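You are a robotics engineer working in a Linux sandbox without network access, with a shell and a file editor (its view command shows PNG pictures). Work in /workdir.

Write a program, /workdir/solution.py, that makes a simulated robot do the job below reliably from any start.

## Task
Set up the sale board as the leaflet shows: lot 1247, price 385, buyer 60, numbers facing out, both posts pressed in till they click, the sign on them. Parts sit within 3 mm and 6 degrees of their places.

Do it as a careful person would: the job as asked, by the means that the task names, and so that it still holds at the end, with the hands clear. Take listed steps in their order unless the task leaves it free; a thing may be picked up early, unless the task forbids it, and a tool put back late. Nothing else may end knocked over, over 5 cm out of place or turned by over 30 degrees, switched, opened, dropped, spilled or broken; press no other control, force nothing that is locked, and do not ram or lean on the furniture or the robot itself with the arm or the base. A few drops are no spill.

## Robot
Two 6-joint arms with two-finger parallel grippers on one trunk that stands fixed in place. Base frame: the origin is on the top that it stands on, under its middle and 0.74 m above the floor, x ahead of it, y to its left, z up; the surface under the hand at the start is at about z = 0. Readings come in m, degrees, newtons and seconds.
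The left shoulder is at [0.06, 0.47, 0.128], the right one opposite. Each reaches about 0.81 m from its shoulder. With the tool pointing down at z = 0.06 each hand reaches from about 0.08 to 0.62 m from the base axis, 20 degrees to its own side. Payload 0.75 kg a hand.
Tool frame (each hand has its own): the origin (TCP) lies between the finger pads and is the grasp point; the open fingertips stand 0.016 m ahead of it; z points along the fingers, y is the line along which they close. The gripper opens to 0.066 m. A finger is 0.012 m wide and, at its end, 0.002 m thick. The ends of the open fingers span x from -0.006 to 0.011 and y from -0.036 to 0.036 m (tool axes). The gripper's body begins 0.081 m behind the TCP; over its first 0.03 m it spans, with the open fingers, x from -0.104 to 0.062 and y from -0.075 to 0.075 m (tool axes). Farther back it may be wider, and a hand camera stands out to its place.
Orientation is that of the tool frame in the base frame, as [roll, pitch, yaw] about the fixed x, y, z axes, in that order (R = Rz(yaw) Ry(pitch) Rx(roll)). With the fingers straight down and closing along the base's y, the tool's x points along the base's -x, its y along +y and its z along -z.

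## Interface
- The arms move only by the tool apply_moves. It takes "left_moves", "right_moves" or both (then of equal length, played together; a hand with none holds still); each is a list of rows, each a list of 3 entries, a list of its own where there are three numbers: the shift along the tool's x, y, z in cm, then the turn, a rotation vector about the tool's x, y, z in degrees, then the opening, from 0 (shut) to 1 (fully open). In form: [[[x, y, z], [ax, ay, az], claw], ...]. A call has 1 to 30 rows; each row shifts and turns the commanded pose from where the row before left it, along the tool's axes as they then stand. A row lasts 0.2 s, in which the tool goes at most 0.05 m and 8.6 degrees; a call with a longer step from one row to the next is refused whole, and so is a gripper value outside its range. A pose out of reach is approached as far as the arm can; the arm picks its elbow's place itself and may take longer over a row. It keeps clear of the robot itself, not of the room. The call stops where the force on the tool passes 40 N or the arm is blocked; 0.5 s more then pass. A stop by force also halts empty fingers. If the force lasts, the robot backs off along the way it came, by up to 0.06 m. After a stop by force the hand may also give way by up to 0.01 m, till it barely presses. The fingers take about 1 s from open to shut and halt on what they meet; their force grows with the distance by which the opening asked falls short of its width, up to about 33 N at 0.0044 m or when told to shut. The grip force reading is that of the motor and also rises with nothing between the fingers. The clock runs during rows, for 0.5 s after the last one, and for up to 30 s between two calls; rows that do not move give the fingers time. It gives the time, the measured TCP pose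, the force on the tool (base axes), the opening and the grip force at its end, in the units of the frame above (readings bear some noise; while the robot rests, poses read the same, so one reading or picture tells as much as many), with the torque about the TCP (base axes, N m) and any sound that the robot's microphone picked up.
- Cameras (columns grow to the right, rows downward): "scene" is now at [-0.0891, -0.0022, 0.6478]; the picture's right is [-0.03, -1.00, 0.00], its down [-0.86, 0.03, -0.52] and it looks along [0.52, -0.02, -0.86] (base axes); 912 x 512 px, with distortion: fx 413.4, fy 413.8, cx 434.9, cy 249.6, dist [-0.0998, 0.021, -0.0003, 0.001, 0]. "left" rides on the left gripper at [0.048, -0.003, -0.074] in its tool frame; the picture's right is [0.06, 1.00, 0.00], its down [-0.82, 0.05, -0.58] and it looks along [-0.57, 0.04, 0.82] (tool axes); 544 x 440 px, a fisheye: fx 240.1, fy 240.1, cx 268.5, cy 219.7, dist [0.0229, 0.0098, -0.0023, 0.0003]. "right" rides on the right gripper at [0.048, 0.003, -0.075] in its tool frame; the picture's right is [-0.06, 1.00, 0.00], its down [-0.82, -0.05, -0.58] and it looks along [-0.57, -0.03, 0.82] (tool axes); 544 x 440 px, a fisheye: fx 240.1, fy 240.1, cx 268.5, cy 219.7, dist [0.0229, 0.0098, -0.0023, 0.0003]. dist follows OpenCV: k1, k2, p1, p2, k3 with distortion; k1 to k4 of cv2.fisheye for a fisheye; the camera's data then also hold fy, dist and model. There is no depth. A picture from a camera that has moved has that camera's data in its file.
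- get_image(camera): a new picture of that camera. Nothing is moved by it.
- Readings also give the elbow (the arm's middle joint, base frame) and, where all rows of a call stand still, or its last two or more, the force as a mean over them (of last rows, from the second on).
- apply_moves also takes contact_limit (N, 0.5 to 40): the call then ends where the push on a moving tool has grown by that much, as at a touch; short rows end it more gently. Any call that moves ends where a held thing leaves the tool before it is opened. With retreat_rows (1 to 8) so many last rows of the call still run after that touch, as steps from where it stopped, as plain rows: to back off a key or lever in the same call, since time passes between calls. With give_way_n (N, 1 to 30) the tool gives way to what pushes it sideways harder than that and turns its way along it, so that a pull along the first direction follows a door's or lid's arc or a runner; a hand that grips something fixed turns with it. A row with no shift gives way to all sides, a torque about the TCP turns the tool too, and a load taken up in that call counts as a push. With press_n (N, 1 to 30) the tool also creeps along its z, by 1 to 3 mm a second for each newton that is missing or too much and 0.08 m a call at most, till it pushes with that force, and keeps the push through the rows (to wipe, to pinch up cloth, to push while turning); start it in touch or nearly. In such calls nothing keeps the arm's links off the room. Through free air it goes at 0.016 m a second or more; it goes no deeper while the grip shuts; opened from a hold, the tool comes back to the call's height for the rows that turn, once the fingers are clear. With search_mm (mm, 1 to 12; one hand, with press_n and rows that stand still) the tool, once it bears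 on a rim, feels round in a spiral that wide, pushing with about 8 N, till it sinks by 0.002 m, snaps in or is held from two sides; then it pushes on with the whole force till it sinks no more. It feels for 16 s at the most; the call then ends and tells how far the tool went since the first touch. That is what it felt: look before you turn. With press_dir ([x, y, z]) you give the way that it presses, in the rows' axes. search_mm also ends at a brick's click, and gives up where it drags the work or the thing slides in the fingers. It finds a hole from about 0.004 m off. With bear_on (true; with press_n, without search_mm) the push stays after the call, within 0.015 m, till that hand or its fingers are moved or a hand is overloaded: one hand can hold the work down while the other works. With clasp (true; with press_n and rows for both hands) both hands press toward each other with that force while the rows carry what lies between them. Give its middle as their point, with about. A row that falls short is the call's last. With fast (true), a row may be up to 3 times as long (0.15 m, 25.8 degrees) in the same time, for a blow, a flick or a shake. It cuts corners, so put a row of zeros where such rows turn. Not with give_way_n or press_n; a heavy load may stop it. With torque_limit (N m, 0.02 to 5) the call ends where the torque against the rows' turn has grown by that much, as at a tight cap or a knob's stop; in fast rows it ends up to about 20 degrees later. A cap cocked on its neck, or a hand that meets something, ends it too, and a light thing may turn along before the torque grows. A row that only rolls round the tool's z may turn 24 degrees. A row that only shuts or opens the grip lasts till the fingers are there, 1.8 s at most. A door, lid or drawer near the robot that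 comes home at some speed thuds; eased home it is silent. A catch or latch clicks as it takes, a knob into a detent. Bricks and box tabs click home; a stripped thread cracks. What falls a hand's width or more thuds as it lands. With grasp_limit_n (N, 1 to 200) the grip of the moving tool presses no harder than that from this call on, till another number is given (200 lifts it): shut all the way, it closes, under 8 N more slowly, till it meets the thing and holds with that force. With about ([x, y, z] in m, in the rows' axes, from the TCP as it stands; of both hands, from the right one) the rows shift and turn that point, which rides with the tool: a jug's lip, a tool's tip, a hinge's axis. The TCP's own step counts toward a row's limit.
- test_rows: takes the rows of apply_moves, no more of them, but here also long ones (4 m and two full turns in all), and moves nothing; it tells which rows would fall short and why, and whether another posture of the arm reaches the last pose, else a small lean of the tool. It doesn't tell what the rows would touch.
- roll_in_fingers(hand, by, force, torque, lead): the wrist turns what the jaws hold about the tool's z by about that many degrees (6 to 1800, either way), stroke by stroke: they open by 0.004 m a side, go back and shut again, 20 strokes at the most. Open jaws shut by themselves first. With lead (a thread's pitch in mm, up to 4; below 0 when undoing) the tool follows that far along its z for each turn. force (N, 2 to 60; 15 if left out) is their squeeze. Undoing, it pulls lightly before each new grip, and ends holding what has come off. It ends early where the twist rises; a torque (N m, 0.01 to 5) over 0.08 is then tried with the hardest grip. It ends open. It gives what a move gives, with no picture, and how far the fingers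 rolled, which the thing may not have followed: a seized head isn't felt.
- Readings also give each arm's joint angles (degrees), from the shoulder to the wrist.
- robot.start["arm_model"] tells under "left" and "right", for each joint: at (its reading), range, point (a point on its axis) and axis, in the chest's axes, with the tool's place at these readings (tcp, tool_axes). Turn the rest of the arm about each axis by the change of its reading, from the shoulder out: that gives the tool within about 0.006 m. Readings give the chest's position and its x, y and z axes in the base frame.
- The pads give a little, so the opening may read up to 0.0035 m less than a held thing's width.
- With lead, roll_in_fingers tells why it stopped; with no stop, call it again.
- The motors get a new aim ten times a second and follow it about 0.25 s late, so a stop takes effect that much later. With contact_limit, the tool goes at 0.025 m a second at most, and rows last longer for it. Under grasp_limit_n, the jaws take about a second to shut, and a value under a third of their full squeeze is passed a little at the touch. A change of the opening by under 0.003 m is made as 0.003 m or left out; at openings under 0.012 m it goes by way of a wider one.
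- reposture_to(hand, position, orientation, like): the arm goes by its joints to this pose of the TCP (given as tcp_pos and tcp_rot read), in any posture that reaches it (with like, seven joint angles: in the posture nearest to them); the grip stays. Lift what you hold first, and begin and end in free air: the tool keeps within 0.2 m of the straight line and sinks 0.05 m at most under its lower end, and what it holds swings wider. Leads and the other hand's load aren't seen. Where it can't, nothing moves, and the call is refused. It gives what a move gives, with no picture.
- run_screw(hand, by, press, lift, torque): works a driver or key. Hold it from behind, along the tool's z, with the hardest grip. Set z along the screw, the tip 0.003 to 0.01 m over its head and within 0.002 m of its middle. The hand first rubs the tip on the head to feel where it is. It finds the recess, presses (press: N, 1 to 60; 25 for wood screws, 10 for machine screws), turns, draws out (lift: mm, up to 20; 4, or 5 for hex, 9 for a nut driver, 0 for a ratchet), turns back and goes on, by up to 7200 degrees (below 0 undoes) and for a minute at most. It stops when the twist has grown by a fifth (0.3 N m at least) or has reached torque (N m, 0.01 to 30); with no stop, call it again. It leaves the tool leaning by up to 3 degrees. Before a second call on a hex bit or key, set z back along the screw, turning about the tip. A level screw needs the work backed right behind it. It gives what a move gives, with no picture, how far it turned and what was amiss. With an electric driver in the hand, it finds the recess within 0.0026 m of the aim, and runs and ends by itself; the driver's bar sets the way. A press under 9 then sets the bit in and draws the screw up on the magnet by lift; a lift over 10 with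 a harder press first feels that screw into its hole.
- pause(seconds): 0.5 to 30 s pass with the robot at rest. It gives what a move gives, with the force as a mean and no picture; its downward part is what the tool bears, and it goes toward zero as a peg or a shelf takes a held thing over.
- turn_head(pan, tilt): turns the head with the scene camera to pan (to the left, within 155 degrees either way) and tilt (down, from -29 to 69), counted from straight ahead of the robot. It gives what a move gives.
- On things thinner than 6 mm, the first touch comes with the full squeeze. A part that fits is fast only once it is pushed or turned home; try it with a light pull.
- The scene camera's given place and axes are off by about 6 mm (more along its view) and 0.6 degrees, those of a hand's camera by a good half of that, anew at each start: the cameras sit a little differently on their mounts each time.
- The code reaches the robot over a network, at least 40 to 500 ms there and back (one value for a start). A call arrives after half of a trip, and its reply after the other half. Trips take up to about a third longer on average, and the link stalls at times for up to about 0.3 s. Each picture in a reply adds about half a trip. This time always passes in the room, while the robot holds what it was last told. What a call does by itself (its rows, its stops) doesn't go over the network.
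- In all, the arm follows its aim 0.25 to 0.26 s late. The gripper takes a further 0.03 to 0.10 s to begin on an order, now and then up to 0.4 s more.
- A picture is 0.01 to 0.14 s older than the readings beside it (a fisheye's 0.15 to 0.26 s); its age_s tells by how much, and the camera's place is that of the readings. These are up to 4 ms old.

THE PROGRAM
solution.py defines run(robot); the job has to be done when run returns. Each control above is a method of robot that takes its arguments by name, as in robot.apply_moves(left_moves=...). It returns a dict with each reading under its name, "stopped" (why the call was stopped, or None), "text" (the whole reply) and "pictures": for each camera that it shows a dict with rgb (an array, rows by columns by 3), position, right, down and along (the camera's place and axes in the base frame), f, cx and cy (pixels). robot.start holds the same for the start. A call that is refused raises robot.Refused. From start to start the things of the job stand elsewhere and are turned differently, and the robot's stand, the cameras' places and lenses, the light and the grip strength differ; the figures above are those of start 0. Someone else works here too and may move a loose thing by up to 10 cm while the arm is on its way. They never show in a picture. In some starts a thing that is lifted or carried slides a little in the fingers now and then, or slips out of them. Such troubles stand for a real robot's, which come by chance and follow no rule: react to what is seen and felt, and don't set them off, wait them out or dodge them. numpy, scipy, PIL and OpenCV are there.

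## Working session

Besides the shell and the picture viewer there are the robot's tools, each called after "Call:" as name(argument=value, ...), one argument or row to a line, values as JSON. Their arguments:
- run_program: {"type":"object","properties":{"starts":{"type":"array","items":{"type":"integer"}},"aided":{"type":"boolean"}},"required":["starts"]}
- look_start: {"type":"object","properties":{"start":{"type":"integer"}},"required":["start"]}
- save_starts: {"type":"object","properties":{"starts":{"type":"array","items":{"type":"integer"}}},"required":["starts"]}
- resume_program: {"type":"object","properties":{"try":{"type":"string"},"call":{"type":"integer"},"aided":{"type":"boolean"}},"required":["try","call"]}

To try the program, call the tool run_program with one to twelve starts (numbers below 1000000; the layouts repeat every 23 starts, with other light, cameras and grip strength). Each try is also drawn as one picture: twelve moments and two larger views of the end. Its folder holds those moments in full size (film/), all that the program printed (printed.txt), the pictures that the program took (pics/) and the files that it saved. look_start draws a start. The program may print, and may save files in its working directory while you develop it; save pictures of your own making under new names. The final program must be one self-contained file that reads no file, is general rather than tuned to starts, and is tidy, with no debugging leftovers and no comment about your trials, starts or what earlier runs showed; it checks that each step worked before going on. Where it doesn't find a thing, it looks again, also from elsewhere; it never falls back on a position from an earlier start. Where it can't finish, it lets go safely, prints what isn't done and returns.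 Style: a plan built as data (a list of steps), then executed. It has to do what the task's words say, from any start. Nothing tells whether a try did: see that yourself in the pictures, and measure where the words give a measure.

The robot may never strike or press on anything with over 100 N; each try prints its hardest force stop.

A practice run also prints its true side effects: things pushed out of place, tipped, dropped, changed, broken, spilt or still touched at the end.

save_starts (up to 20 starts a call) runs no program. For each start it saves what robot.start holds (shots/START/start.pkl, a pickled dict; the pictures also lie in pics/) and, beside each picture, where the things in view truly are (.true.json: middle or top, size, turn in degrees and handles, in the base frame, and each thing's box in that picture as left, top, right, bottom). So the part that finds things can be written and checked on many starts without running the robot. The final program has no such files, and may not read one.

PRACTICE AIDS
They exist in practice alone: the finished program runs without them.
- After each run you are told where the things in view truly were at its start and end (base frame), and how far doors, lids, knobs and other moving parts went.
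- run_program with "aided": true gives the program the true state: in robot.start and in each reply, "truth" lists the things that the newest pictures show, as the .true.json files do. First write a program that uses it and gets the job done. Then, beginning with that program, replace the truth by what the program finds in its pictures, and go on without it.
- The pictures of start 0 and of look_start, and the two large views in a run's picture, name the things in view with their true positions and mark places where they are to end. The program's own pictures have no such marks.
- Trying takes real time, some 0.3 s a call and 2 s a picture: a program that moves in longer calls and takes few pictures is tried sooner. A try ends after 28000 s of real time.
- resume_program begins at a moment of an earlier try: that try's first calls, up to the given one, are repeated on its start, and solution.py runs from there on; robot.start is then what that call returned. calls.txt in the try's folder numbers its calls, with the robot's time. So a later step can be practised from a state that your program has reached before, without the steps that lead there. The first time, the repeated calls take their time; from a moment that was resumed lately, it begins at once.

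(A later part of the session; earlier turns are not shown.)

```bash
cd /workdir && cat src/30_view.py src/40_belief.py
```

```text
# ---------------------------------------------------------------- pictures

# Where a pixel may show each paint, by the logarithms of red and of blue over green, and by its green.
HUES = dict(mat=lambda r, b, g: (r < -.13) & (b < .03) & (g > 30),
            wood=lambda r, b, g: (b < -.2) & (r > .03 - .25 * b),
            white=lambda r, b, g: (abs(r + .03) < .11) & (abs(b + .055) < .125) & (g > 70),
            yellow=lambda r, b, g: (b < -.24) & (r > -.08) & (r < .07 - .22 * b),
            blue=lambda r, b, g: (r < -.15) & (b > .08),
            red=lambda r, b, g: (r > .3) & (b > -.25),
            brass=lambda r, b, g: (r > -.1) & (b < -.42),
            pine=lambda r, b, g: (r > 0) & (r < .34) & (b < -.15) & (b > -.8),
            robot=lambda r, b, g: (g < 70) & (abs(r) < .3) & (abs(b) < .3))
RANDOM = np.random.default_rng(0)

Marks = namedtuple('Marks', 'points pixels normals tints shades doubts shares')
Fit = namedtuple('Fit', 'pose u information count edges fill')


def tint_change(one, other):
    """The least change of tint between two paints, or none if it is too slight to tell."""
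    changes = (unit(np.linspace(*one, 20))[:, None] - unit(np.linspace(*other, 20))).reshape(-1, 3)
    return changes[norm(changes).argmin()] * (norm(changes).min() > .04)


TINT_CHANGES = np.array([[tint_change(one, other) for other in PALETTE] for one in PALETTE])


class View:
    """A picture with its lens, its colours balanced on the green mat. `eye` is its camera's pose."""

    def __init__(self, camera, picture, balances, mat=None):
        self.camera, self.fisheye, self.k = camera, picture['model'] == 'fisheye', np.array(picture['dist'], float)
        self.focal, self.centre = np.array([picture['f'], picture['fy']]), np.array([picture['cx'], picture['cy']])
        axes = Rotation.from_matrix(np.c_[picture['right'], picture['down'], picture['along']])
        self.eye = self.told = pose(picture['position'], axes.as_matrix())
        rgb = cv2.GaussianBlur(picture['rgb'].astype(np.float32), (0, 0), .7) + 1
        r, g, b = rgb.transpose(2, 0, 1)
        green = (g * g > 1.25 * r * b) & (g > 1.05 * r) & (g > b) & (g > 40)
        if green.mean() > (.2 if camera in balances else .02):
            balances[camera] = (PALETTE[MAT, 0] / np.median(rgb[green], 0)).astype(np.float32)
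        self.rgb = rgb * balances.get(camera, 1)
        r, g, b = self.rgb.transpose(2, 0, 1)
        r, b = np.log(r / g), np.log(b / g)
        self.hues = np.array([HUES[paint](r, b, g) for paint in PAINTS])
        self.size, self.slopes, self.mat = np.array(g.shape[::-1]), {}, mat

    def project(self, points):
        """The pixels of points in the base frame; those outside the field get pixels far off."""
        p, k = (points - self.eye[:3, 3]) @ self.eye[:3, :3], self.k
        inside = p[..., 2:] > (.47 if self.fisheye else .4) * norm(p)[..., None]
        xy = p[..., :2] / np.where(inside, p[..., 2:], 1)
        r2 = (xy * xy).sum(-1, keepdims=True) + 1e-18
        if self.fisheye:
            angle = np.arctan(np.sqrt(r2))
            xy = xy * angle * np.polyval([*k[::-1], 1], angle * angle) / np.sqrt(r2)
        else:
            xy = xy * (np.polyval([k[4], k[1], k[0], 1], r2) + 2 * (xy @ k[[3, 2]])[..., None]) + r2 * k[[3, 2]]
        return np.where(inside, xy * self.focal + self.centre, -1e4)

    def rays(self, pixels):
        matrix = np.array([[self.focal[0], 0, self.centre[0]], [0, self.focal[1], self.centre[1]], [0, 0, 1]])
        xy = (cv2.fisheye if self.fisheye else cv2).undistortPoints(pixels[:, None].astype(float), matrix, self.k)
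        return unit(np.c_[xy[:, 0], np.ones(len(xy))]) @ self.eye[:3, :3].T

    def on_level(self, rays, height):
        """Where rays meet the level at that height."""
        return self.eye[:3, 3] + rays * (height - self.eye[2, 3]) / np.minimum(rays[..., 2:], -1e-3)

    def over_mat(self, points):
        return ((points > self.mat.min(0)) & (points < self.mat.max(0)))[..., :2].all(-1)

    def holds(self, pixels, margin=4):
        return ((pixels > margin) & (pixels < self.size - 1 - margin)).all(-1)

    def cells(self, pixels):
        """The rows and columns of pixels, for indexing."""
        nearest = np.clip(np.round(pixels), 0, self.size - 1).astype(int)
        return nearest[..., 1], nearest[..., 0]

    def colours(self, pixels):
        x, y = np.moveaxis(pixels.astype(np.float32), -1, 0)
        return cv2.remap(self.rgb, x, y, cv2.INTER_LINEAR, borderMode=cv2.BORDER_REPLICATE)

    def slope(self, blur):
        """The slopes, along the columns and the rows, of the blurred picture's tint and of its shade."""
        if blur not in self.slopes:
            soft = cv2.GaussianBlur(self.rgb, (0, 0), blur)
            soft = np.dstack([unit(soft), np.log(norm(soft) + 20)])
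            self.slopes[blur] = np.stack([cv2.Sobel(soft, -1, 1, 0), cv2.Sobel(soft, -1, 0, 1)], 2) * (blur / 3.2)
        return self.slopes[blur]

    def cover(self, corners):
        """The pixels that a convex solid covers."""
        chords = corners[:, None, None] + np.linspace(0, .5, 7)[:, None] * (corners - corners[:, None])[:, :, None]
        pixels = self.project(chords.reshape(-1, 3))
        pixels, mask = pixels[pixels[:, 0] > -1e3], np.zeros(self.size[::-1], np.uint8)
        if len(pixels) > 2:
            cv2.fillConvexPoly(mask, cv2.convexHull(np.round(pixels).astype(np.int32)), 1)
        return cv2.dilate(mask, np.ones((5, 5), np.uint8)) > 0


def anneal(score, first, jitter, rounds):
    """Hill climbing by a swarm, in steps that halve from round to round; gives the swarm, the best first."""
    swarm = first
    for n in range(rounds):
        best = swarm[np.argsort(-score(swarm, n))[:len(first) // 25]]
        swarm = np.vstack([best, *(best + RANDOM.normal(size=(12,) + best.shape) * jitter / 2 ** n)])
    return swarm[np.argsort(-score(swarm, rounds))]


def edge_marks(view, shape, T, others):
    """Points on those edges of a shape that should show. Each has the change of tint expected across it, the
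    weights of a rise and of a fall in shade, the variance of its place and its share in fixing each axis."""
    origin, focal = view.eye[:3, 3], view.focal[0]
    a, b, one, other = shape.edges.transpose(1, 0, 2)
    eye = apply(inv(T), origin)[0]
    facing = (((eye - a) * one).sum(1) > 0).astype(int) + (((eye - a) * other).sum(1) > 0)
    rim = np.arange(len(a)) >= len(shape.edge_paints)
    shown = (facing == 1) | (facing == 2) & (rim | ((one * other).sum(1) < .8))
    lengths = shown * norm(np.cross(unit(eye - a), unit(eye - b))) * focal
    counts = np.diff(np.round(np.cumsum(lengths / 4)), prepend=0).astype(int)
    edge = np.repeat(np.arange(len(a)), counts)
    along = (np.arange(len(edge)) - np.repeat(np.cumsum(counts) - counts, counts) + .5) / counts[edge]
    bisector, grazed = one + other, unit(np.cross(b - a, eye - a))
    grazed = np.where(facing[:, None] == 1, grazed * np.sign((grazed * bisector).sum(1))[:, None], unit(bisector))
    eased = shape.eased * (grazed - 2 * bisector / norm(bisector)[:, None] ** 2)
    points = (a + eased)[edge] + (b - a)[edge] * along[:, None]
    inside = view.holds(view.project(apply(T, points)))
    edge, points = edge[inside], points[inside]

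    spots, tangents = apply(T, points), unit((b - a)[edge]) @ T[:3, :3].T
    rays, ranges, pixels = unit(spots - origin), norm(spots - origin), view.project(spots)
    across = unit(np.cross(rays, tangents))
    normals = unit(view.project(spots + 1e-5 * tangents) - pixels)[:, ::-1] * (-1, 1)
    normals *= np.sign(((view.project(spots + 1e-5 * across) - pixels) * normals).sum(1))[:, None]
    fan = unit(rays + np.array([0, 2, -2])[:, None, None] * across / focal)
    fan[0] = unit(apply(T, points + (.1 * MM * bisector - eased)[edge]) - origin)
    depth, owner, paint, colour = (v.reshape(3, len(edge), *v.shape[1:])
                                   for v in Solids([(shape, T)] + others).cast(origin, fan.reshape(-1, 3)))
    beyond = (owner < 0) & ~view.over_mat(view.on_level(fan, 0))
    paint[beyond], colour[beyond] = WHITE, ROOM_COLOUR
    hidden = (depth[0] < ranges - 1.5 * MM) | ((owner > 0) & (depth < ranges))[1:].any(0)
    rim = rim[edge]
    hidden |= rim & ((depth < ranges - 12 * MM) | (owner > 0))[1:].any(0)
    inward = (np.cross(T[:3, 2], tangents) * across).sum(1) > 0
    colour[1, rim & inward] *= .6
    colour[2, rim & ~inward] *= .6
    tints, rises = TINT_CHANGES[paint[1], paint[2]], norm(colour[1]) > norm(colour[2])
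    shades = np.maximum(np.c_[rises, ~rises], .7 * (paint[1:] != WOOD).any(0)[:, None])
    keep = ~hidden & (tints.any(1) | (norm(colour[1] - colour[2]) > 35))
    doubts = .4 ** 2 + np.bincount(edge[keep], minlength=len(a))[edge] * (.25 ** 2 + (.2 * MM * focal / ranges) ** 2)
    shares = (1 - unit(b - a)[edge] ** 2) * np.where((owner[1] == 0) != (owner[2] == 0), 1, .4)[:, None]
    return Marks(*(v[keep] for v in (points, pixels, normals, tints, shades, doubts, shares)))


def find_edges(view, marks, reach):
    """For each mark: the pixel of the best matching edge across it, and how plain that edge is (0 to 1).
    Where the tint should change, an edge counts only as far as it does."""
    steps = np.arange(-reach - 2, reach + 2.1, .5)
    across = marks.pixels[:, None] + steps[:, None] * marks.normals[:, None]
    tangents = marks.normals[:, None, ::-1] * (-1, 1)
    profile = sum(view.colours(across + s * tangents) for s in (-1.3, 0, 1.3)) / 3
    tint, wanted = (unit(profile) * unit(marks.tints)[:, None]).sum(2), norm(marks.tints)[:, None]
    change, rise = profile[:, 4:-2] - profile[:, 2:-4], norm(profile[:, 4:-2]) - norm(profile[:, 2:-4])
    tinted = norm(change) * np.clip((tint[:, 6:] - tint[:, :-6]) / (.35 * wanted + 1e-9), 0, 1)
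    slope = .85 * np.where(wanted > 0, tinted, np.maximum(rise * marks.shades[:, :1], -rise * marks.shades[:, 1:]))
    before, here, after, steps = slope[:, :-2], slope[:, 1:-1], slope[:, 2:], steps[4:-4]
    worth = ((here >= before) & (here > after)) * np.clip(here, 0, 25) * np.exp(-.5 * (steps / (.8 * reach)) ** 2)
    best = np.arange(len(worth)), worth.argmax(1)
    bow = np.minimum(before[best] - 2 * here[best] + after[best], -1e-6)
    offsets = steps[best[1]] + .25 * np.clip((before[best] - after[best]) / bow, -1, 1)
    return marks.pixels + offsets[:, None] * marks.normals, np.clip((here[best] - 2) / 10, 0, 1) * (worth[best] > 0)


def colour_fill(view, shape, T, others):
    """The share of a shape's pixels that have the paint expected there, or None if too little of it shows."""
    spots = apply(T, np.vstack([RANDOM.dirichlet(np.full(len(corners), 2 / len(corners)), 150) @ corners
                                for corners in shape.corners]))
    pixels = view.project(spots)
    _, owner, paint, _ = Solids([(shape, T)] + others).cast(view.eye[:3, 3], unit(spots - view.eye[:3, 3]))
    own = view.holds(pixels) & (owner == 0)
    return view.hues[(paint[own], *view.cells(pixels[own]))].mean() if own.sum() > 25 else None


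def merit(fit):
    return fit.edges + .2 * fit.fill - .004 * fit.u @ fit.u - 2 / fit.count if fit else -np.inf


def fit_shape(view, shape, T, others, root, guess=None, tries=3):
    """Fits the pose T @ twist(root @ u) to the picture, where u is standard normal beforehand."""
    def pixels_at(u, points):
        return view.project(apply(T @ twist(u @ root.T), points))

    def sensitivity(u, marks):
        moved = pixels_at(u + 1e-4 * np.eye(6), marks.points) - pixels_at(u, marks.points)
        return np.clip((moved * marks.normals).sum(-1).T / 1e-4, -300, 300)

    def match(swarm, n):
        pixels = pixels_at(swarm, few.points)
        slopes = view.slope(2 ** int(np.clip(np.log2(spread) - 1 - n, 0, 3)))[view.cells(pixels)]
        steps = np.einsum('snac,na->snc', slopes, few.normals)
        tinted = np.tanh(1.5 * (steps[..., :3] * few.tints).sum(-1) / (norm(few.tints) ** 2 + 1e-9))
        shaded = np.tanh(3 * np.maximum(steps[..., 3] * few.shades[:, 0], -steps[..., 3] * few.shades[:, 1]))
        found = np.where(few.tints.any(1), tinted * (.7 + .3 * shaded), .6 * shaded)
        return (found * view.holds(pixels)).mean(1) - .003 * (swarm ** 2).sum(1)

    def refine(u):
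        for reach in (4, 3, 2):
            marks = edge_marks(view, shape, T @ twist(root @ u), others)
            if len(marks.points) < 8:
                return None
            found, plain = find_edges(view, marks, reach)
            misses, J, step = ((marks.pixels - found) * marks.normals).sum(1), sensitivity(u, marks), np.zeros(6)
            for _ in range(6):
                weights = plain / marks.doubts / (1 + ((misses + J @ step) / (.4 * reach)) ** 2) ** 2
                information = J.T * weights @ J
                step = -np.linalg.solve(information + np.eye(6), J.T * weights @ misses + u)
            u = u + step
        fitted = T @ twist(root @ u)
        close = 1 + .25 * MM * view.focal[0] / norm(fitted[:3, 3] - view.eye[:3, 3])
        met = (plain > .15) & (abs(misses + J @ step) < close)
        edges = ((met @ marks.shares + 3 * met.mean()) / (marks.shares.sum(0) + 3)).min()
        fill = colour_fill(view, shape, fitted, others)
        return None if fill is None else Fit(fitted, u, information, len(met), edges, fill)

    if guess is not None:
        return refine(np.linalg.solve(root, untwist(inv(T) @ guess)))
    marks = edge_marks(view, shape, T, others)
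    if len(marks.points) < 8:
        return None
    few = Marks(*(v[::1 + len(marks.points) // 150] for v in marks))
    spread, best = np.percentile(norm(sensitivity(np.zeros(6), few)), 80), refine(np.zeros(6))
    for _ in range(tries if spread > 1.2 else 0):
        if best and best.edges > .9:
            break
        swarm = anneal(match, 1.2 * RANDOM.normal(size=(600, 6)), .6, int(min(np.log2(spread), 4)) + 1)
        best = max(best, refine(swarm[0]), key=merit)
    return best


def likely_poses(view, shape, rest, known):
    """Poses on the mat, the likeliest first, at which a shape explains pixels that the known bodies don't."""
    covered, evidence = np.zeros(view.hues.shape, bool), np.zeros(view.hues.shape, np.float32)
    for body, T in known:
        for corners, paint in zip(body.corners, body.paints):
            covered[paint] |= view.cover(apply(T, corners))
    covered[WHITE] |= ~view.cover(view.mat)
    size = np.sort(shape.high - shape.low)
    inset = min(size[0] / 5, 10 * MM)
    for paint in set(shape.paints):
        signs = np.where(view.hues[paint] & ~covered[paint], 1., np.where(covered.any(0), 0., -1.))
        evidence[paint] = cv2.GaussianBlur(signs, (0, 0), 1)
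    pixels = np.argwhere(evidence[shape.paints[0]] > 0)[:, ::-1]
    if len(pixels) < 15:
        return []
    middle = apply(rest, shape.middle)[0]
    spots = view.on_level(view.rays(pixels[RANDOM.integers(len(pixels), size=20000)]), middle[2])
    spots = spots[view.over_mat(spots)][:3000, :2]
    if len(spots) < 100:
        return []
< truncated lines 261-342 >
...)
            fit = fit_shape(view, shape, T, known, root, tries=1)
            if convincing(kind, fit, .1) and fit.count >= 18 and solids.distance(
                    apply(fit.pose, shape.centres)).min() > 3 * MM:
                fits.append((fit.edges + .3 * fit.fill, fit, rest))
    if not fits:
        return None
    _, fit, rest = max(fits, key=lambda entry: entry[0])
    flat = fit.pose @ inv(rest)
    return shift(*flat[:2, 3]) @ turn(2, np.arctan2(flat[1, 0], flat[0, 0])) @ rest, fit.pose


class Thing:
    """A thing, posed relative to its parent: the table (None), a hand or another thing.
    It is upset once it may lie anyhow, and snug while it is sure to sit in a seat of its parent."""

    def __init__(self, kind, row):
        self.kind, self.shape, self.row = kind, SHAPES[kind], row
        self.name = kind + ' block' * (kind in DIGITS)
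        self.parent, self.relative, self.prints = None, np.eye(4), {}
        self.found = self.upset = self.snug = False
        self.mishaps = 0

    @property
    def known(self):
        return self.found and (not isinstance(self.parent, Thing) or self.parent.known)

    def odds(self):
        """The log odds of each of a block's digits (columns) in each of its turnovers (rows)."""
        odds = np.zeros((len(TURNOVERS), len(DIGITS[self.kind]))) - [[0], [0], [3], [3]]
        for (turnover, _), (_, read) in self.prints.items():
            odds[turnover] += read
        return odds


class Belief:
    """A Kalman filter. Its state has rows of six: the scene camera's error; for each arm the errors of its
    camera's mount, of its joints' zeros, of their sag and of their slack; then each thing's error."""

    ARM_ROWS = dict(left=1, right=5)

    def __init__(self, start):
        kinds = [kind for kind, count in STOCK.items() for _ in range(count)]
        self.stock = [Thing(kind, 9 + n) for n, kind in enumerate(kinds)]
        self.board, self.leaflet, _, holder, *posts = self.stock[:6]
        self.balances, self.mat, self.looks = {}, None, dict.fromkeys(HANDS, 0)
        self.angles, self.openings, self.mounts = {}, {}, {}
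        errors = np.concatenate([SCENE_ERROR] + 2 * [MOUNT_ERROR, JOINT_ERROR, SAG_ERROR, SLACK])
        self.x, self.P = np.zeros((9 + len(kinds), 6)), np.diag(np.pad(errors, (0, 6 * len(kinds))) ** 2)
        self.read(start)
        for hand in HANDS:
            self.mounts[hand] = inv(tool_reading(start, hand)) @ View(hand, start['pictures'][hand], self.balances).told
        for post, seat in zip(posts, SEATS['holder']['post']):
            self.set(post, holder, seat, spread(.7, .7, .5, 1, 1, .1))
            post.snug = True

    @property
    def things(self):
        return [thing for thing in self.stock if thing.known]

    @property
    def held(self):
        return next((thing for thing in self.things if thing.parent in HANDS), None)

    def read(self, reply):
        """Takes in the arms' readings; the slack of an arm that has moved is known less well."""
        for hand in HANDS:
            angles = inverse(hand, tool_reading(reply, hand))
            kept = np.exp(-norm(angles - self.angles.get(hand, angles)) / .6)
            row = self.ARM_ROWS[hand] + 3
            span = slice(6 * row, 6 * row + 6)
            self.x[row] *= kept
            self.P[span] *= kept
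            self.P[:, span] *= kept
            self.P[span, span] += (1 - kept ** 2) * np.diag(SLACK ** 2)
            self.angles[hand], self.openings[hand] = angles, reply[hand + '_gripper_width']

    def joint_error(self, hand, q, x=None):
        x, row = self.x if x is None else x, self.ARM_ROWS[hand]
        return x[..., row + 1, :] + x[..., row + 2, :] * weight_moments(hand, q) + x[..., row + 3, :]

    def joints(self, hand, x=None):
        return self.angles[hand] + self.joint_error(hand, self.angles[hand], x)

    def where(self, what, x=None):
        """The true pose of a thing, of a hand's tool or of the table (None)."""
        x = self.x if x is None else x
        if what is None:
            return np.eye(4)
        if what in HANDS:
            return forward(what, self.joints(what, x))
        return self.where(what.parent, x) @ what.relative @ twist(x[..., what.row, :])

    def eye(self, view, x):
        if view.camera in HANDS:
            return self.where(view.camera, x) @ self.mounts[view.camera] @ twist(x[..., self.ARM_ROWS[view.camera], :])
        return view.told @ twist(x[..., 0, :])

    def all(self, kind):
        return [thing for thing in self.things if thing.kind == kind]

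    def bodies(self, without=()):
        """Every thing and the robot, without the given things and arms."""
        bodies = [(thing.shape, self.where(thing)) for thing in self.things if thing not in without]
        for hand in set(HANDS) - set(without):
            bodies += arm_bodies(hand, self.joints(hand), self.openings[hand])
        return bodies + [(BODY, np.eye(4))]

    def linearise(self, function):
        """A pose that depends on the state, its derivative and a square root of its covariance."""
        T = function(self.x)
        H = untwist(inv(T) @ function(self.x + 1e-6 * np.eye(self.x.size).reshape(-1, *self.x.shape))).T / 1e-6
        return T, H, np.linalg.cholesky(H @ self.P @ H.T + np.diag(spread(.05, .05, .05, .02, .02, .02) ** 2))

    def absorb(self, H, root, u, information):
        gain = np.linalg.solve(root, H @ self.P).T
        self.x += (gain @ u).reshape(-1, 6)
        self.P -= gain @ (np.eye(6) - np.linalg.inv(np.eye(6) + information)) @ gain.T
        for thing in self.stock:
            thing.relative = thing.relative @ twist(self.x[thing.row])
        self.x[9:] = 0

    def loosen(self, thing, amount, frame=None):
        """Adds doubt to a thing's pose, along and about the axes of a frame (else the base's, at its middle)."""
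        T, span = self.where(thing), slice(6 * thing.row, 6 * thing.row + 6)
        root = carry(inv(T) @ (pose(apply(T, thing.shape.middle)[0]) if frame is None else frame)) * amount
        self.P[span, span] += root @ root.T

    def set(self, thing, parent, relative, amount):
        """Gives a thing a pose that owes nothing to what was known of it."""
        span = slice(6 * thing.row, 6 * thing.row + 6)
        thing.parent, thing.relative, thing.found = parent, relative, True
        self.P[span] = self.P[:, span] = 0
        self.loosen(thing, amount)

    def hand_over(self, thing, parent):
        """Gives a thing another parent and keeps what is known of its pose."""
        thing.relative, H, _ = self.linearise(lambda x: inv(self.where(parent, x)) @ self.where(thing, x))
        thing.parent, thing.snug, F = parent, False, np.eye(self.x.size)
        F[6 * thing.row:6 * thing.row + 6] = H
        self.P = F @ self.P @ F.T

    def insist(self, function, amount):
        """Takes in that a pose which depends on the state is the identity, within an amount."""
        T, H, root = self.linearise(function)
        A = root / amount[:, None]
        self.absorb(H, root, np.linalg.solve(np.eye(6) + A.T @ A, A.T @ (untwist(inv(T)) / amount)), A.T @ A)

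    def fit(self, view, shape, where, others, guess=None):
        """Fits a shape whose pose depends on the state; gives the fit and what it takes to absorb it."""
        view.eye = self.eye(view, self.x)
        T, H, root = self.linearise(lambda x: inv(self.eye(view, x)) @ where(x))
        return fit_shape(view, shape, view.eye @ T, others, root, guess), H, root

    def sight(self, view, thing, guess=None):
        """Like fit, for a thing. The fit is None if the thing is hidden, or a post seen end on, which mirrors."""
        fit, H, root = self.fit(view, thing.shape, lambda x: self.where(thing, x), self.bodies([thing]), guess)
        thing.fit = fit  #dev
        sight_line = unit(apply(inv(self.where(thing)), view.eye[:3, 3])[0] - thing.shape.middle)
        end_on = thing.kind == 'post' and abs(sight_line[2]) > np.cos(13 * DEG)
        return fit if fit and fit.count >= 14 and not end_on else None, H, root

    def track(self, view, thing, guess=None):
        """Whether a thing shows at its place; if so, the state is corrected by it."""
        fit, H, root = self.sight(view, thing, guess)
        if convincing(thing.kind, fit):
            self.absorb(H, root, fit.u, fit.information)
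        return convincing(thing.kind, fit)

    def follow(self, view, thing):
        """Like track, but the thing may have slid or been nudged. One that has plainly left its place is lost."""
        fit, H, root = self.sight(view, thing)
        if fit is None:
            return False
        if not thing.snug and (not convincing(thing.kind, fit) or fit.edges < .8 and fit.count > 40):
            covariance = self.P.copy()
            if thing.parent in HANDS:
                self.loosen(thing, spread(6, .5, 9, 1, 15, 1), self.where(thing.parent) @ pose(PAD))
            else:
                self.loosen(thing, spread(2, 2, 5, 3, 3, 3) if thing.parent else on_table(7, .6 / norm(thing.shape.high)))
            wider = self.sight(view, thing)
            note('miss', view.camera, thing.kind, thing.row, [f and (f.count, round(f.edges, 2), round(f.fill, 2), round(f.u @ f.u)) for f in (fit, wider[0])]) if not convincing(thing.kind, fit) or merit(wider[0]) > merit(fit) + .1 else 0  #dev
            if convincing(thing.kind, wider[0]) and merit(wider[0]) > merit(fit) + .1 * convincing(thing.kind, fit):
                fit, H, root = wider
            else:
                self.P = covariance
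        thing.fit = fit  #dev
        if convincing(thing.kind, fit):
            self.absorb(H, root, fit.u, fit.information)
            return True
        gone = fit.fill < .25 and fit.count > 20 or fit.count > 50 and thing.parent is None
        if gone and fit.edges < .45 and thing.parent not in HANDS and thing is not self.leaflet:
            self.lose(thing)
        return False

    def lose(self, thing):
        note('lost', thing.kind, thing.row)  #dev
        thing.parent, thing.prints, thing.upset = None, {}, thing.kind in LIGHT
        thing.found = thing.snug = False

    def discover(self, view, thing):
        """Seeks a missing thing on the mat; one that was upset also lying down, and in the vacant seats."""
        view.eye = self.eye(view, self.x)
        rests = resting_poses(thing.shape)[::2] if thing.upset else [np.eye(4)]
        if found := find_on_mat(view, thing.kind, rests, self.bodies()):
            self.set(thing, None, found[0], on_table(25, 15))
            self.track(view, thing, found[1])
            note('found', view.camera, thing.kind, thing.row, found[0][:3, 3], found[0][2, :3], round(thing.fit.edges, 2), round(thing.fit.fill, 2)) if thing.fit else 0  #dev
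            return True
        for parent in self.things if thing.upset else ():
            for seat in SEATS.get(parent.kind, {}).get(thing.kind, ()):
                if not any(other.parent is parent and norm((other.relative - seat)[:3, 3]) < .01 for other in self.things):
                    self.set(thing, parent, seat, spread(.7, .7, 2, 1, 1, 1))
                    if self.track(view, thing):
                        return True
                    thing.parent, thing.found = None, False
        return False

    def observe(self, view):
        """Follows the known things, seeks the missing ones and reads the blocks; gives the things seen."""
        if view.camera in HANDS:
            self.angles[view.camera] = inverse(view.camera, view.told @ inv(self.mounts[view.camera]))
            self.looks[view.camera] += 1
            if self.looks[view.camera] <= 2:
                self.learn_fingers(view)
        followed = [thing for thing in self.stock if thing is not self.leaflet or view.camera == 'scene']
        seen, absent = [thing for thing in followed if thing.known and self.follow(view, thing)], set()
        for thing in self.stock:
            if thing.found or thing.kind in absent:
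                continue
            if self.discover(view, thing):
                seen.append(thing)
            else:
                absent.add(thing.kind)
        for thing in seen:
            if thing.kind in DIGITS and not thing.snug:
                self.read_block(view, thing)
        return seen

    def read_block(self, view, block):
        """Reads a block's faces where this picture shows them more finely than those before."""
        view.eye, T, others = self.eye(view, self.x), self.where(block), Solids(self.bodies([block]))
        for key in np.ndindex(len(TURNOVERS), len(PRINTS)):
            detail, read = read_print(view, block.kind, T @ TURNOVERS[key[0]], *PRINTS[key[1]], others)
            if detail > .95 * block.prints.get(key, (0, 0))[0]:
                block.prints[key] = detail, read

    def identify(self, paint, digit):
        """The block that bears a digit, its turnover, the log odds of this and the block next most likely."""
        blocks, column = self.all(paint), DIGITS[paint].index(digit)
        odds, cases = [block.odds() for block in blocks], {}
        for columns in itertools.permutations(range(len(DIGITS[paint])), len(blocks)):
            total = sum(table[:, k].max() for table, k in zip(odds, columns))
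            found = {(None, 0): total}
            if column in columns:
                n = columns.index(column)
                found = {(blocks[n], k): total + v - odds[n][:, column].max() for k, v in enumerate(odds[n][:, column])}
            cases.update({case: max(value, cases.get(case, -np.inf)) for case, value in found.items()})
        ranked = sorted(cases, key=cases.get, reverse=True) + [(None, 0)]
        return *ranked[0], cases[ranked[0]] - cases[ranked[1]], ranked[1][0]

    def learn_fingers(self, view):
        """Corrects the camera's mount by the outlines of its hand's fingertips."""
        hand = view.camera
        for side in (-1, 1):
            slide = shift(y=side * self.openings[hand] / 2)
            rest = Shape([(corners, 'robot') for corners in FINGERS[side].corners[1:]])
            others = self.bodies([hand]) + [(rest, self.where(hand) @ slide)]
            fit, H, root = self.fit(view, FINGERTIPS[side], lambda x: self.where(hand, x) @ slide, others)
            if fit and fit.edges > .6:
                self.absorb(H, root, fit.u, fit.information / 2)

    def learn_mat(self, view):
        """The mat's rectangle, from the green pixels that hang together with its middle."""
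        green = cv2.morphologyEx(view.hues[MAT].astype(np.uint8), cv2.MORPH_OPEN, np.ones((5, 5), np.uint8))
        _, labels, stats, _ = cv2.connectedComponentsWithStats(green)
        large = stats[:, cv2.CC_STAT_AREA] > .1 * stats[1:, cv2.CC_STAT_AREA].max()
        spots = view.on_level(view.rays(np.argwhere(large[labels] & (labels > 0))[::5, ::-1]), 0)
        (x0, y0, _), (x1, y1, _) = np.percentile(spots, (.1, 99.9), 0) / MM
        self.mat = view.mat = box(x0, x1, y0, y1, 0, 0)[::2]
```

```bash
cd /workdir && sed -n 258,283p src/30_view.py; cat src/35_digits.py; sed -n 1,62p src/40_belief.py
```

```text
    spots = spots[view.over_mat(spots)][:3000, :2]
    if len(spots) < 100:
        return []

    a, b, one, other = np.repeat(shape.edges[:len(shape.edge_paints)], 3, 0).transpose(1, 0, 2)
    points, paints = a + (b - a) * np.resize([.17, .5, .83], len(a))[:, None], np.repeat(shape.edge_paints, 3)
    outward, lengths = inset * unit(one + other), np.sqrt(norm(b - a))

    def poses_of(swarm):
        return pose(swarm * (1, 1, 0)) @ turn(2, swarm[:, 2]) @ shift(*-middle[:2]) @ rest

    def match(swarm, _):
        T = poses_of(swarm)
        toward = apply(inv(T), view.eye[:3, 3]) - points
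        outline = lengths * (((toward * one).sum(-1) > 0) != ((toward * other).sum(-1) > 0))
        inner, outer = (view.project(apply(T, points + s * outward)) for s in (-1, 1))
        gains = 1.5 * evidence[(paints, *view.cells(inner))] - evidence[(paints, *view.cells(outer))]
        return (gains * outline * view.holds(inner)).sum(1) / outline.sum(1)

    jitter = np.array([2 * inset, 2 * inset, 6 * inset / size[2]])
    swarm = anneal(match, np.c_[spots, RANDOM.uniform(-np.pi, np.pi, len(spots))], jitter, 3)
    swarm, picks = swarm[match(swarm, 0) > .4], []
    while len(swarm) and len(picks) < 8:
        picks.append(swarm[0])
        swarm = swarm[(norm(swarm[:, :2] - swarm[0, :2]) > 3 * inset) | (np.cos(swarm[:, 2] - swarm[0, 2]) < .9)]
    return poses_of(np.array(picks)) if picks else []
# ---------------------------------------------------------------- reading the blocks

# The printed digits as bitmaps of 22 rows by 16 columns.
FONT = {'0': '07e01ff03ff83ffc7c3c7c3e781e781e781ef81ef81ef81e781e781e781e781e783e7c3c3ffc1ff80ff003c0',
        '1': '03c007e01fe03fe07be073e043e003e003e003e003e003e003e003e003e003e003e003e07fff7fff7fff0000',
        '2': '07e01ff83ffc3e3e7c1e781e001e001e003c007c00f801f003e007c00f801e003c007c007ffe7ffe7ffe0000',
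        '3': '0fe01ff83ffc7c7c783e701e001e003c003c03f803f003f8007c003e001e001ef01ef81e7c3e7ffc3ff80fe0',
        '4': '007800fc00fc01fc03fc03bc073c0e3c0e3c1c3c183c383c703c703cf87effffffff007c003c003c003c0018',
        '5': '3ff87ffc7ff8780078007800780078007ff07ff87ffc783e003e001e001e001e001e703e7c7c7ff83ff00fe0',
        '6': '07f01ff81ffc3ffe7c3e7c0078007800fbf8fffcfffefc3ef81ef81ff81f781f7c1e7c3e3ffe1ffc0ff803e0',
        '7': '3ff87ffe7ffe3ffe003c003c0078007800f001e001e003c003c007c0078007800f800f000f000f000f000600',
        '8': '0fe01ff83ffc7c3e783e781e781e7c3e3e7c1ff81ff83ffc7c3e781ef81ef81ff81f781e7c3e3ffc1ff807e0',
        '9': '07e01ff83ffc7c7c783e781ef81ef81e781e781e7c3e3ffe3ffe0f9e001e001e001e783c7c7c3ff81ff00fc0'}
GLYPHS = {digit: np.pad(np.unpackbits(np.frombuffer(bytes.fromhex(bits), np.uint8)).reshape(22, 16), 4).astype(float)
          for digit, bits in FONT.items()}
DIGITS = dict(white='1247', yellow='3589', blue='06')
# The four ways in which a block fills the same space, and its two printed faces, each with the size of a bitmap's cell.
TURNOVERS = np.array([np.eye(4), turn(2, np.pi)] + [shift(z=56 * MM) @ turn(axis, np.pi) for axis in (0, 1)])
PRINTS = ((shift(0, -.2 * MM, 56 * MM), .61 * MM), (shift(0, -9 * MM, 34.7 * MM) @ turn(0, 90 * DEG), 1.5 * MM))


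def read_print(view, paint, T, face, cell, others):
    """How finely a face of the block at T is resolved, and for each digit its log odds against a blank face."""
    origin, P = view.eye[:3, 3], T @ face
    rows, columns = np.indices((30, 24))
    local = apply(face, np.c_[columns.ravel() - 11.5, 14.5 - rows.ravel(), np.zeros(rows.size)] * cell)
    spots, axes = apply(T, local), view.project(apply(P, np.array([[0, 0, 0], [cell, 0, 0], [0, -cell, 0]])))
    if unit(origin - P[:3, 3]) @ P[:3, 2] < .15 or not view.holds(axes).all():
        return 0, 0
    pixels, pitch = view.project(spots), (axes[1:] - axes[0]).T
    haze = np.linalg.inv(pitch.T @ pitch) * 1.2 ** 2 + .4 ** 2 * np.eye(2)
    blur = np.sqrt(np.diag(haze))
    border = abs(face[:3, :2]) @ (1.3 * blur * cell + .5 * MM) - abs(face[:3, 2])
    usable = (abs(local - BLOCKS[paint].middle) < (BLOCKS[paint].high - BLOCKS[paint].middle - border)).all(1)
    usable &= view.holds(pixels)
    hidden = others.cast(origin, unit(spots - origin))[0] < norm(spots - origin) - 2 * MM
    usable &= cv2.dilate(hidden.reshape(30, 24).astype(np.uint8), np.ones((5, 5))).ravel() == 0
    if usable.mean() < .3 or view.hues[(list(PAINTS).index(paint), *view.cells(pixels[usable]))].mean() < .15:
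        return 0, 0

    red = view.colours(pixels[None, usable])[0, :, 0]
    ink = red / (.6 * np.percentile(red, 95) + 60) if paint == 'blue' else -red / np.percentile(red, 85)
    shading = np.linalg.qr(np.c_[np.ones(rows.size), rows.ravel(), columns.ravel()][usable])[0]
    ink = ink - shading @ (shading.T @ ink)
    offsets = np.moveaxis(np.indices((17, 17))[::-1] - 8, 0, -1)
    slides = np.array(list(itertools.product(*np.outer(.5 * blur + .8 * MM / cell, [-1, -.5, 0, .5, 1]))))
    kernels = [np.exp(-.5 * ((offsets - s) @ np.linalg.inv(haze) * (offsets - s)).sum(-1)) for s in slides]
    glyphs = np.dstack([GLYPHS[digit] for digit in DIGITS[paint]])
    models = np.array([cv2.filter2D(glyphs, -1, k / k.sum(), borderType=0).reshape(rows.size, -1)[usable].T
                       for k in kernels])
    models -= models @ shading @ shading.T
    gains = np.clip(models @ ink / ((models ** 2).sum(-1) + 1e-9), .35, 1.1)
    misfits = ((ink - gains[..., None] * models) ** 2).mean(-1).min(0)
    detail = usable.sum() / (2 * np.pi * np.sqrt(np.linalg.det(haze)) + 12)
    return detail, detail / 2 * np.log((ink.var() + .04 ** 2) / (misfits + .04 ** 2))
# ---------------------------------------------------------------- what is where

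SHAPES = dict(board=BOARD, leaflet=LEAFLET, sign=SIGN, holder=HOLDER, post=POST, **BLOCKS)
STOCK = dict(board=1, leaflet=1, sign=1, holder=1, post=2, **{paint: len(DIGITS[paint]) for paint in DIGITS})
LIGHT = ('sign', 'post', *DIGITS)
# The seats that a thing offers to each kind of thing.
SEATS = dict(holder=dict(post=[shift(x * MM, 0, 4 * MM) for x in (-28, 28)]),
             board=dict(post=[shift(x * MM, y * MM, (z - POST_DEPTH) * MM) for x, y, z in HOLES],
                        sign=[shift(0, HOLES[0][1] * MM, (HOLES[0][2] - POST_DEPTH + POST_SHOULDER) * MM)],
                        **{paint: [shift(x * MM, y * MM, (z - POCKET_DEPTH) * MM) for x, y, z in row]
                           for paint, row in POCKETS.items()}))


def spread(x, y, z, about_x, about_y, about_z):
    return np.array([x * MM, y * MM, z * MM, about_x * DEG, about_y * DEG, about_z * DEG])


def on_table(millimetres, degrees):
    return spread(millimetres, millimetres, .2, .15, .15, degrees)


SCENE_ERROR, MOUNT_ERROR = spread(5, 5, 9, .6, .6, .6), spread(2.5, 2.5, 5, .4, .4, .4)
JOINT_ERROR = np.array([.8, .8, .8, 2.5, 2.5, 2.5]) * DEG
SAG_ERROR = np.array([.01, .15, .2, 1.2, 1.2, .01]) * DEG
SLACK = np.array([.08, .08, .1, .22, .22, .22]) * DEG


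def weight_moments(hand, q):
    """The moments (N m) of the arm's own weight about its joints."""
    _, shoulder, elbow, roll, pitch, _, _ = links(hand, q)
    masses = [(.8, shoulder @ pose(.7 * ELBOW)), (.8, elbow @ shift(z=.15)), (.9, pitch @ shift(z=.09))]
    moments = np.zeros(q.shape)
    for joint, frame, axis, first in ((1, shoulder, 1, 0), (2, elbow, 1, 1), (3, roll, 2, 2), (4, pitch, 1, 2)):
        lever = sum(mass * (at - frame)[..., :3, 3] for mass, at in masses[first:])
        moments[..., joint] = (np.cross(lever, -9.8 * UP) * frame[..., :3, axis]).sum(-1)
    return moments


def tool_reading(reply, hand):
    return pose(reply[hand + '_tcp_pos'], Rotation.from_euler('xyz', reply[hand + '_tcp_rot'], True).as_matrix())


def convincing(kind, fit, more=0):
    """Whether a fit is good enough; very plain edges make up for an odd colour, unless more is asked."""
    if fit is None:
        return False
    least_edges, least_fill = dict(leaflet=(.45, .5), post=(.5, .45), sign=(.55, .25)).get(kind, (.55, .5))
    painted = fit.fill > (least_fill / 3 if fit.edges > .8 and not more else least_fill)
    return painted and fit.edges > least_edges + more and fit.u @ fit.u < 40


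def find_on_mat(view, kind, rests, known):
    """The best fit of a thing to pixels that no known body explains: its pose laid flat, and as fitted."""
    shape, solids, fits = SHAPES[kind], Solids(known), []
    size = norm(shape.high - shape.low)
    for rest in rests:
        for T in likely_poses(view, shape, rest, known):
            root = carry(inv(T) @ pose(apply(T, shape.middle)[0])) * spread(
                2 + 15 * size, 2 + 15 * size, 3, .7, .7, 2 + .5 / size)
            fit = fit_shape(view, shape, T, known, root, tries=1)
            if convincing(kind, fit, .1) and fit.count >= 18 and solids.distance(
                    apply(fit.pose, shape.centres)).min() > 3 * MM:
```

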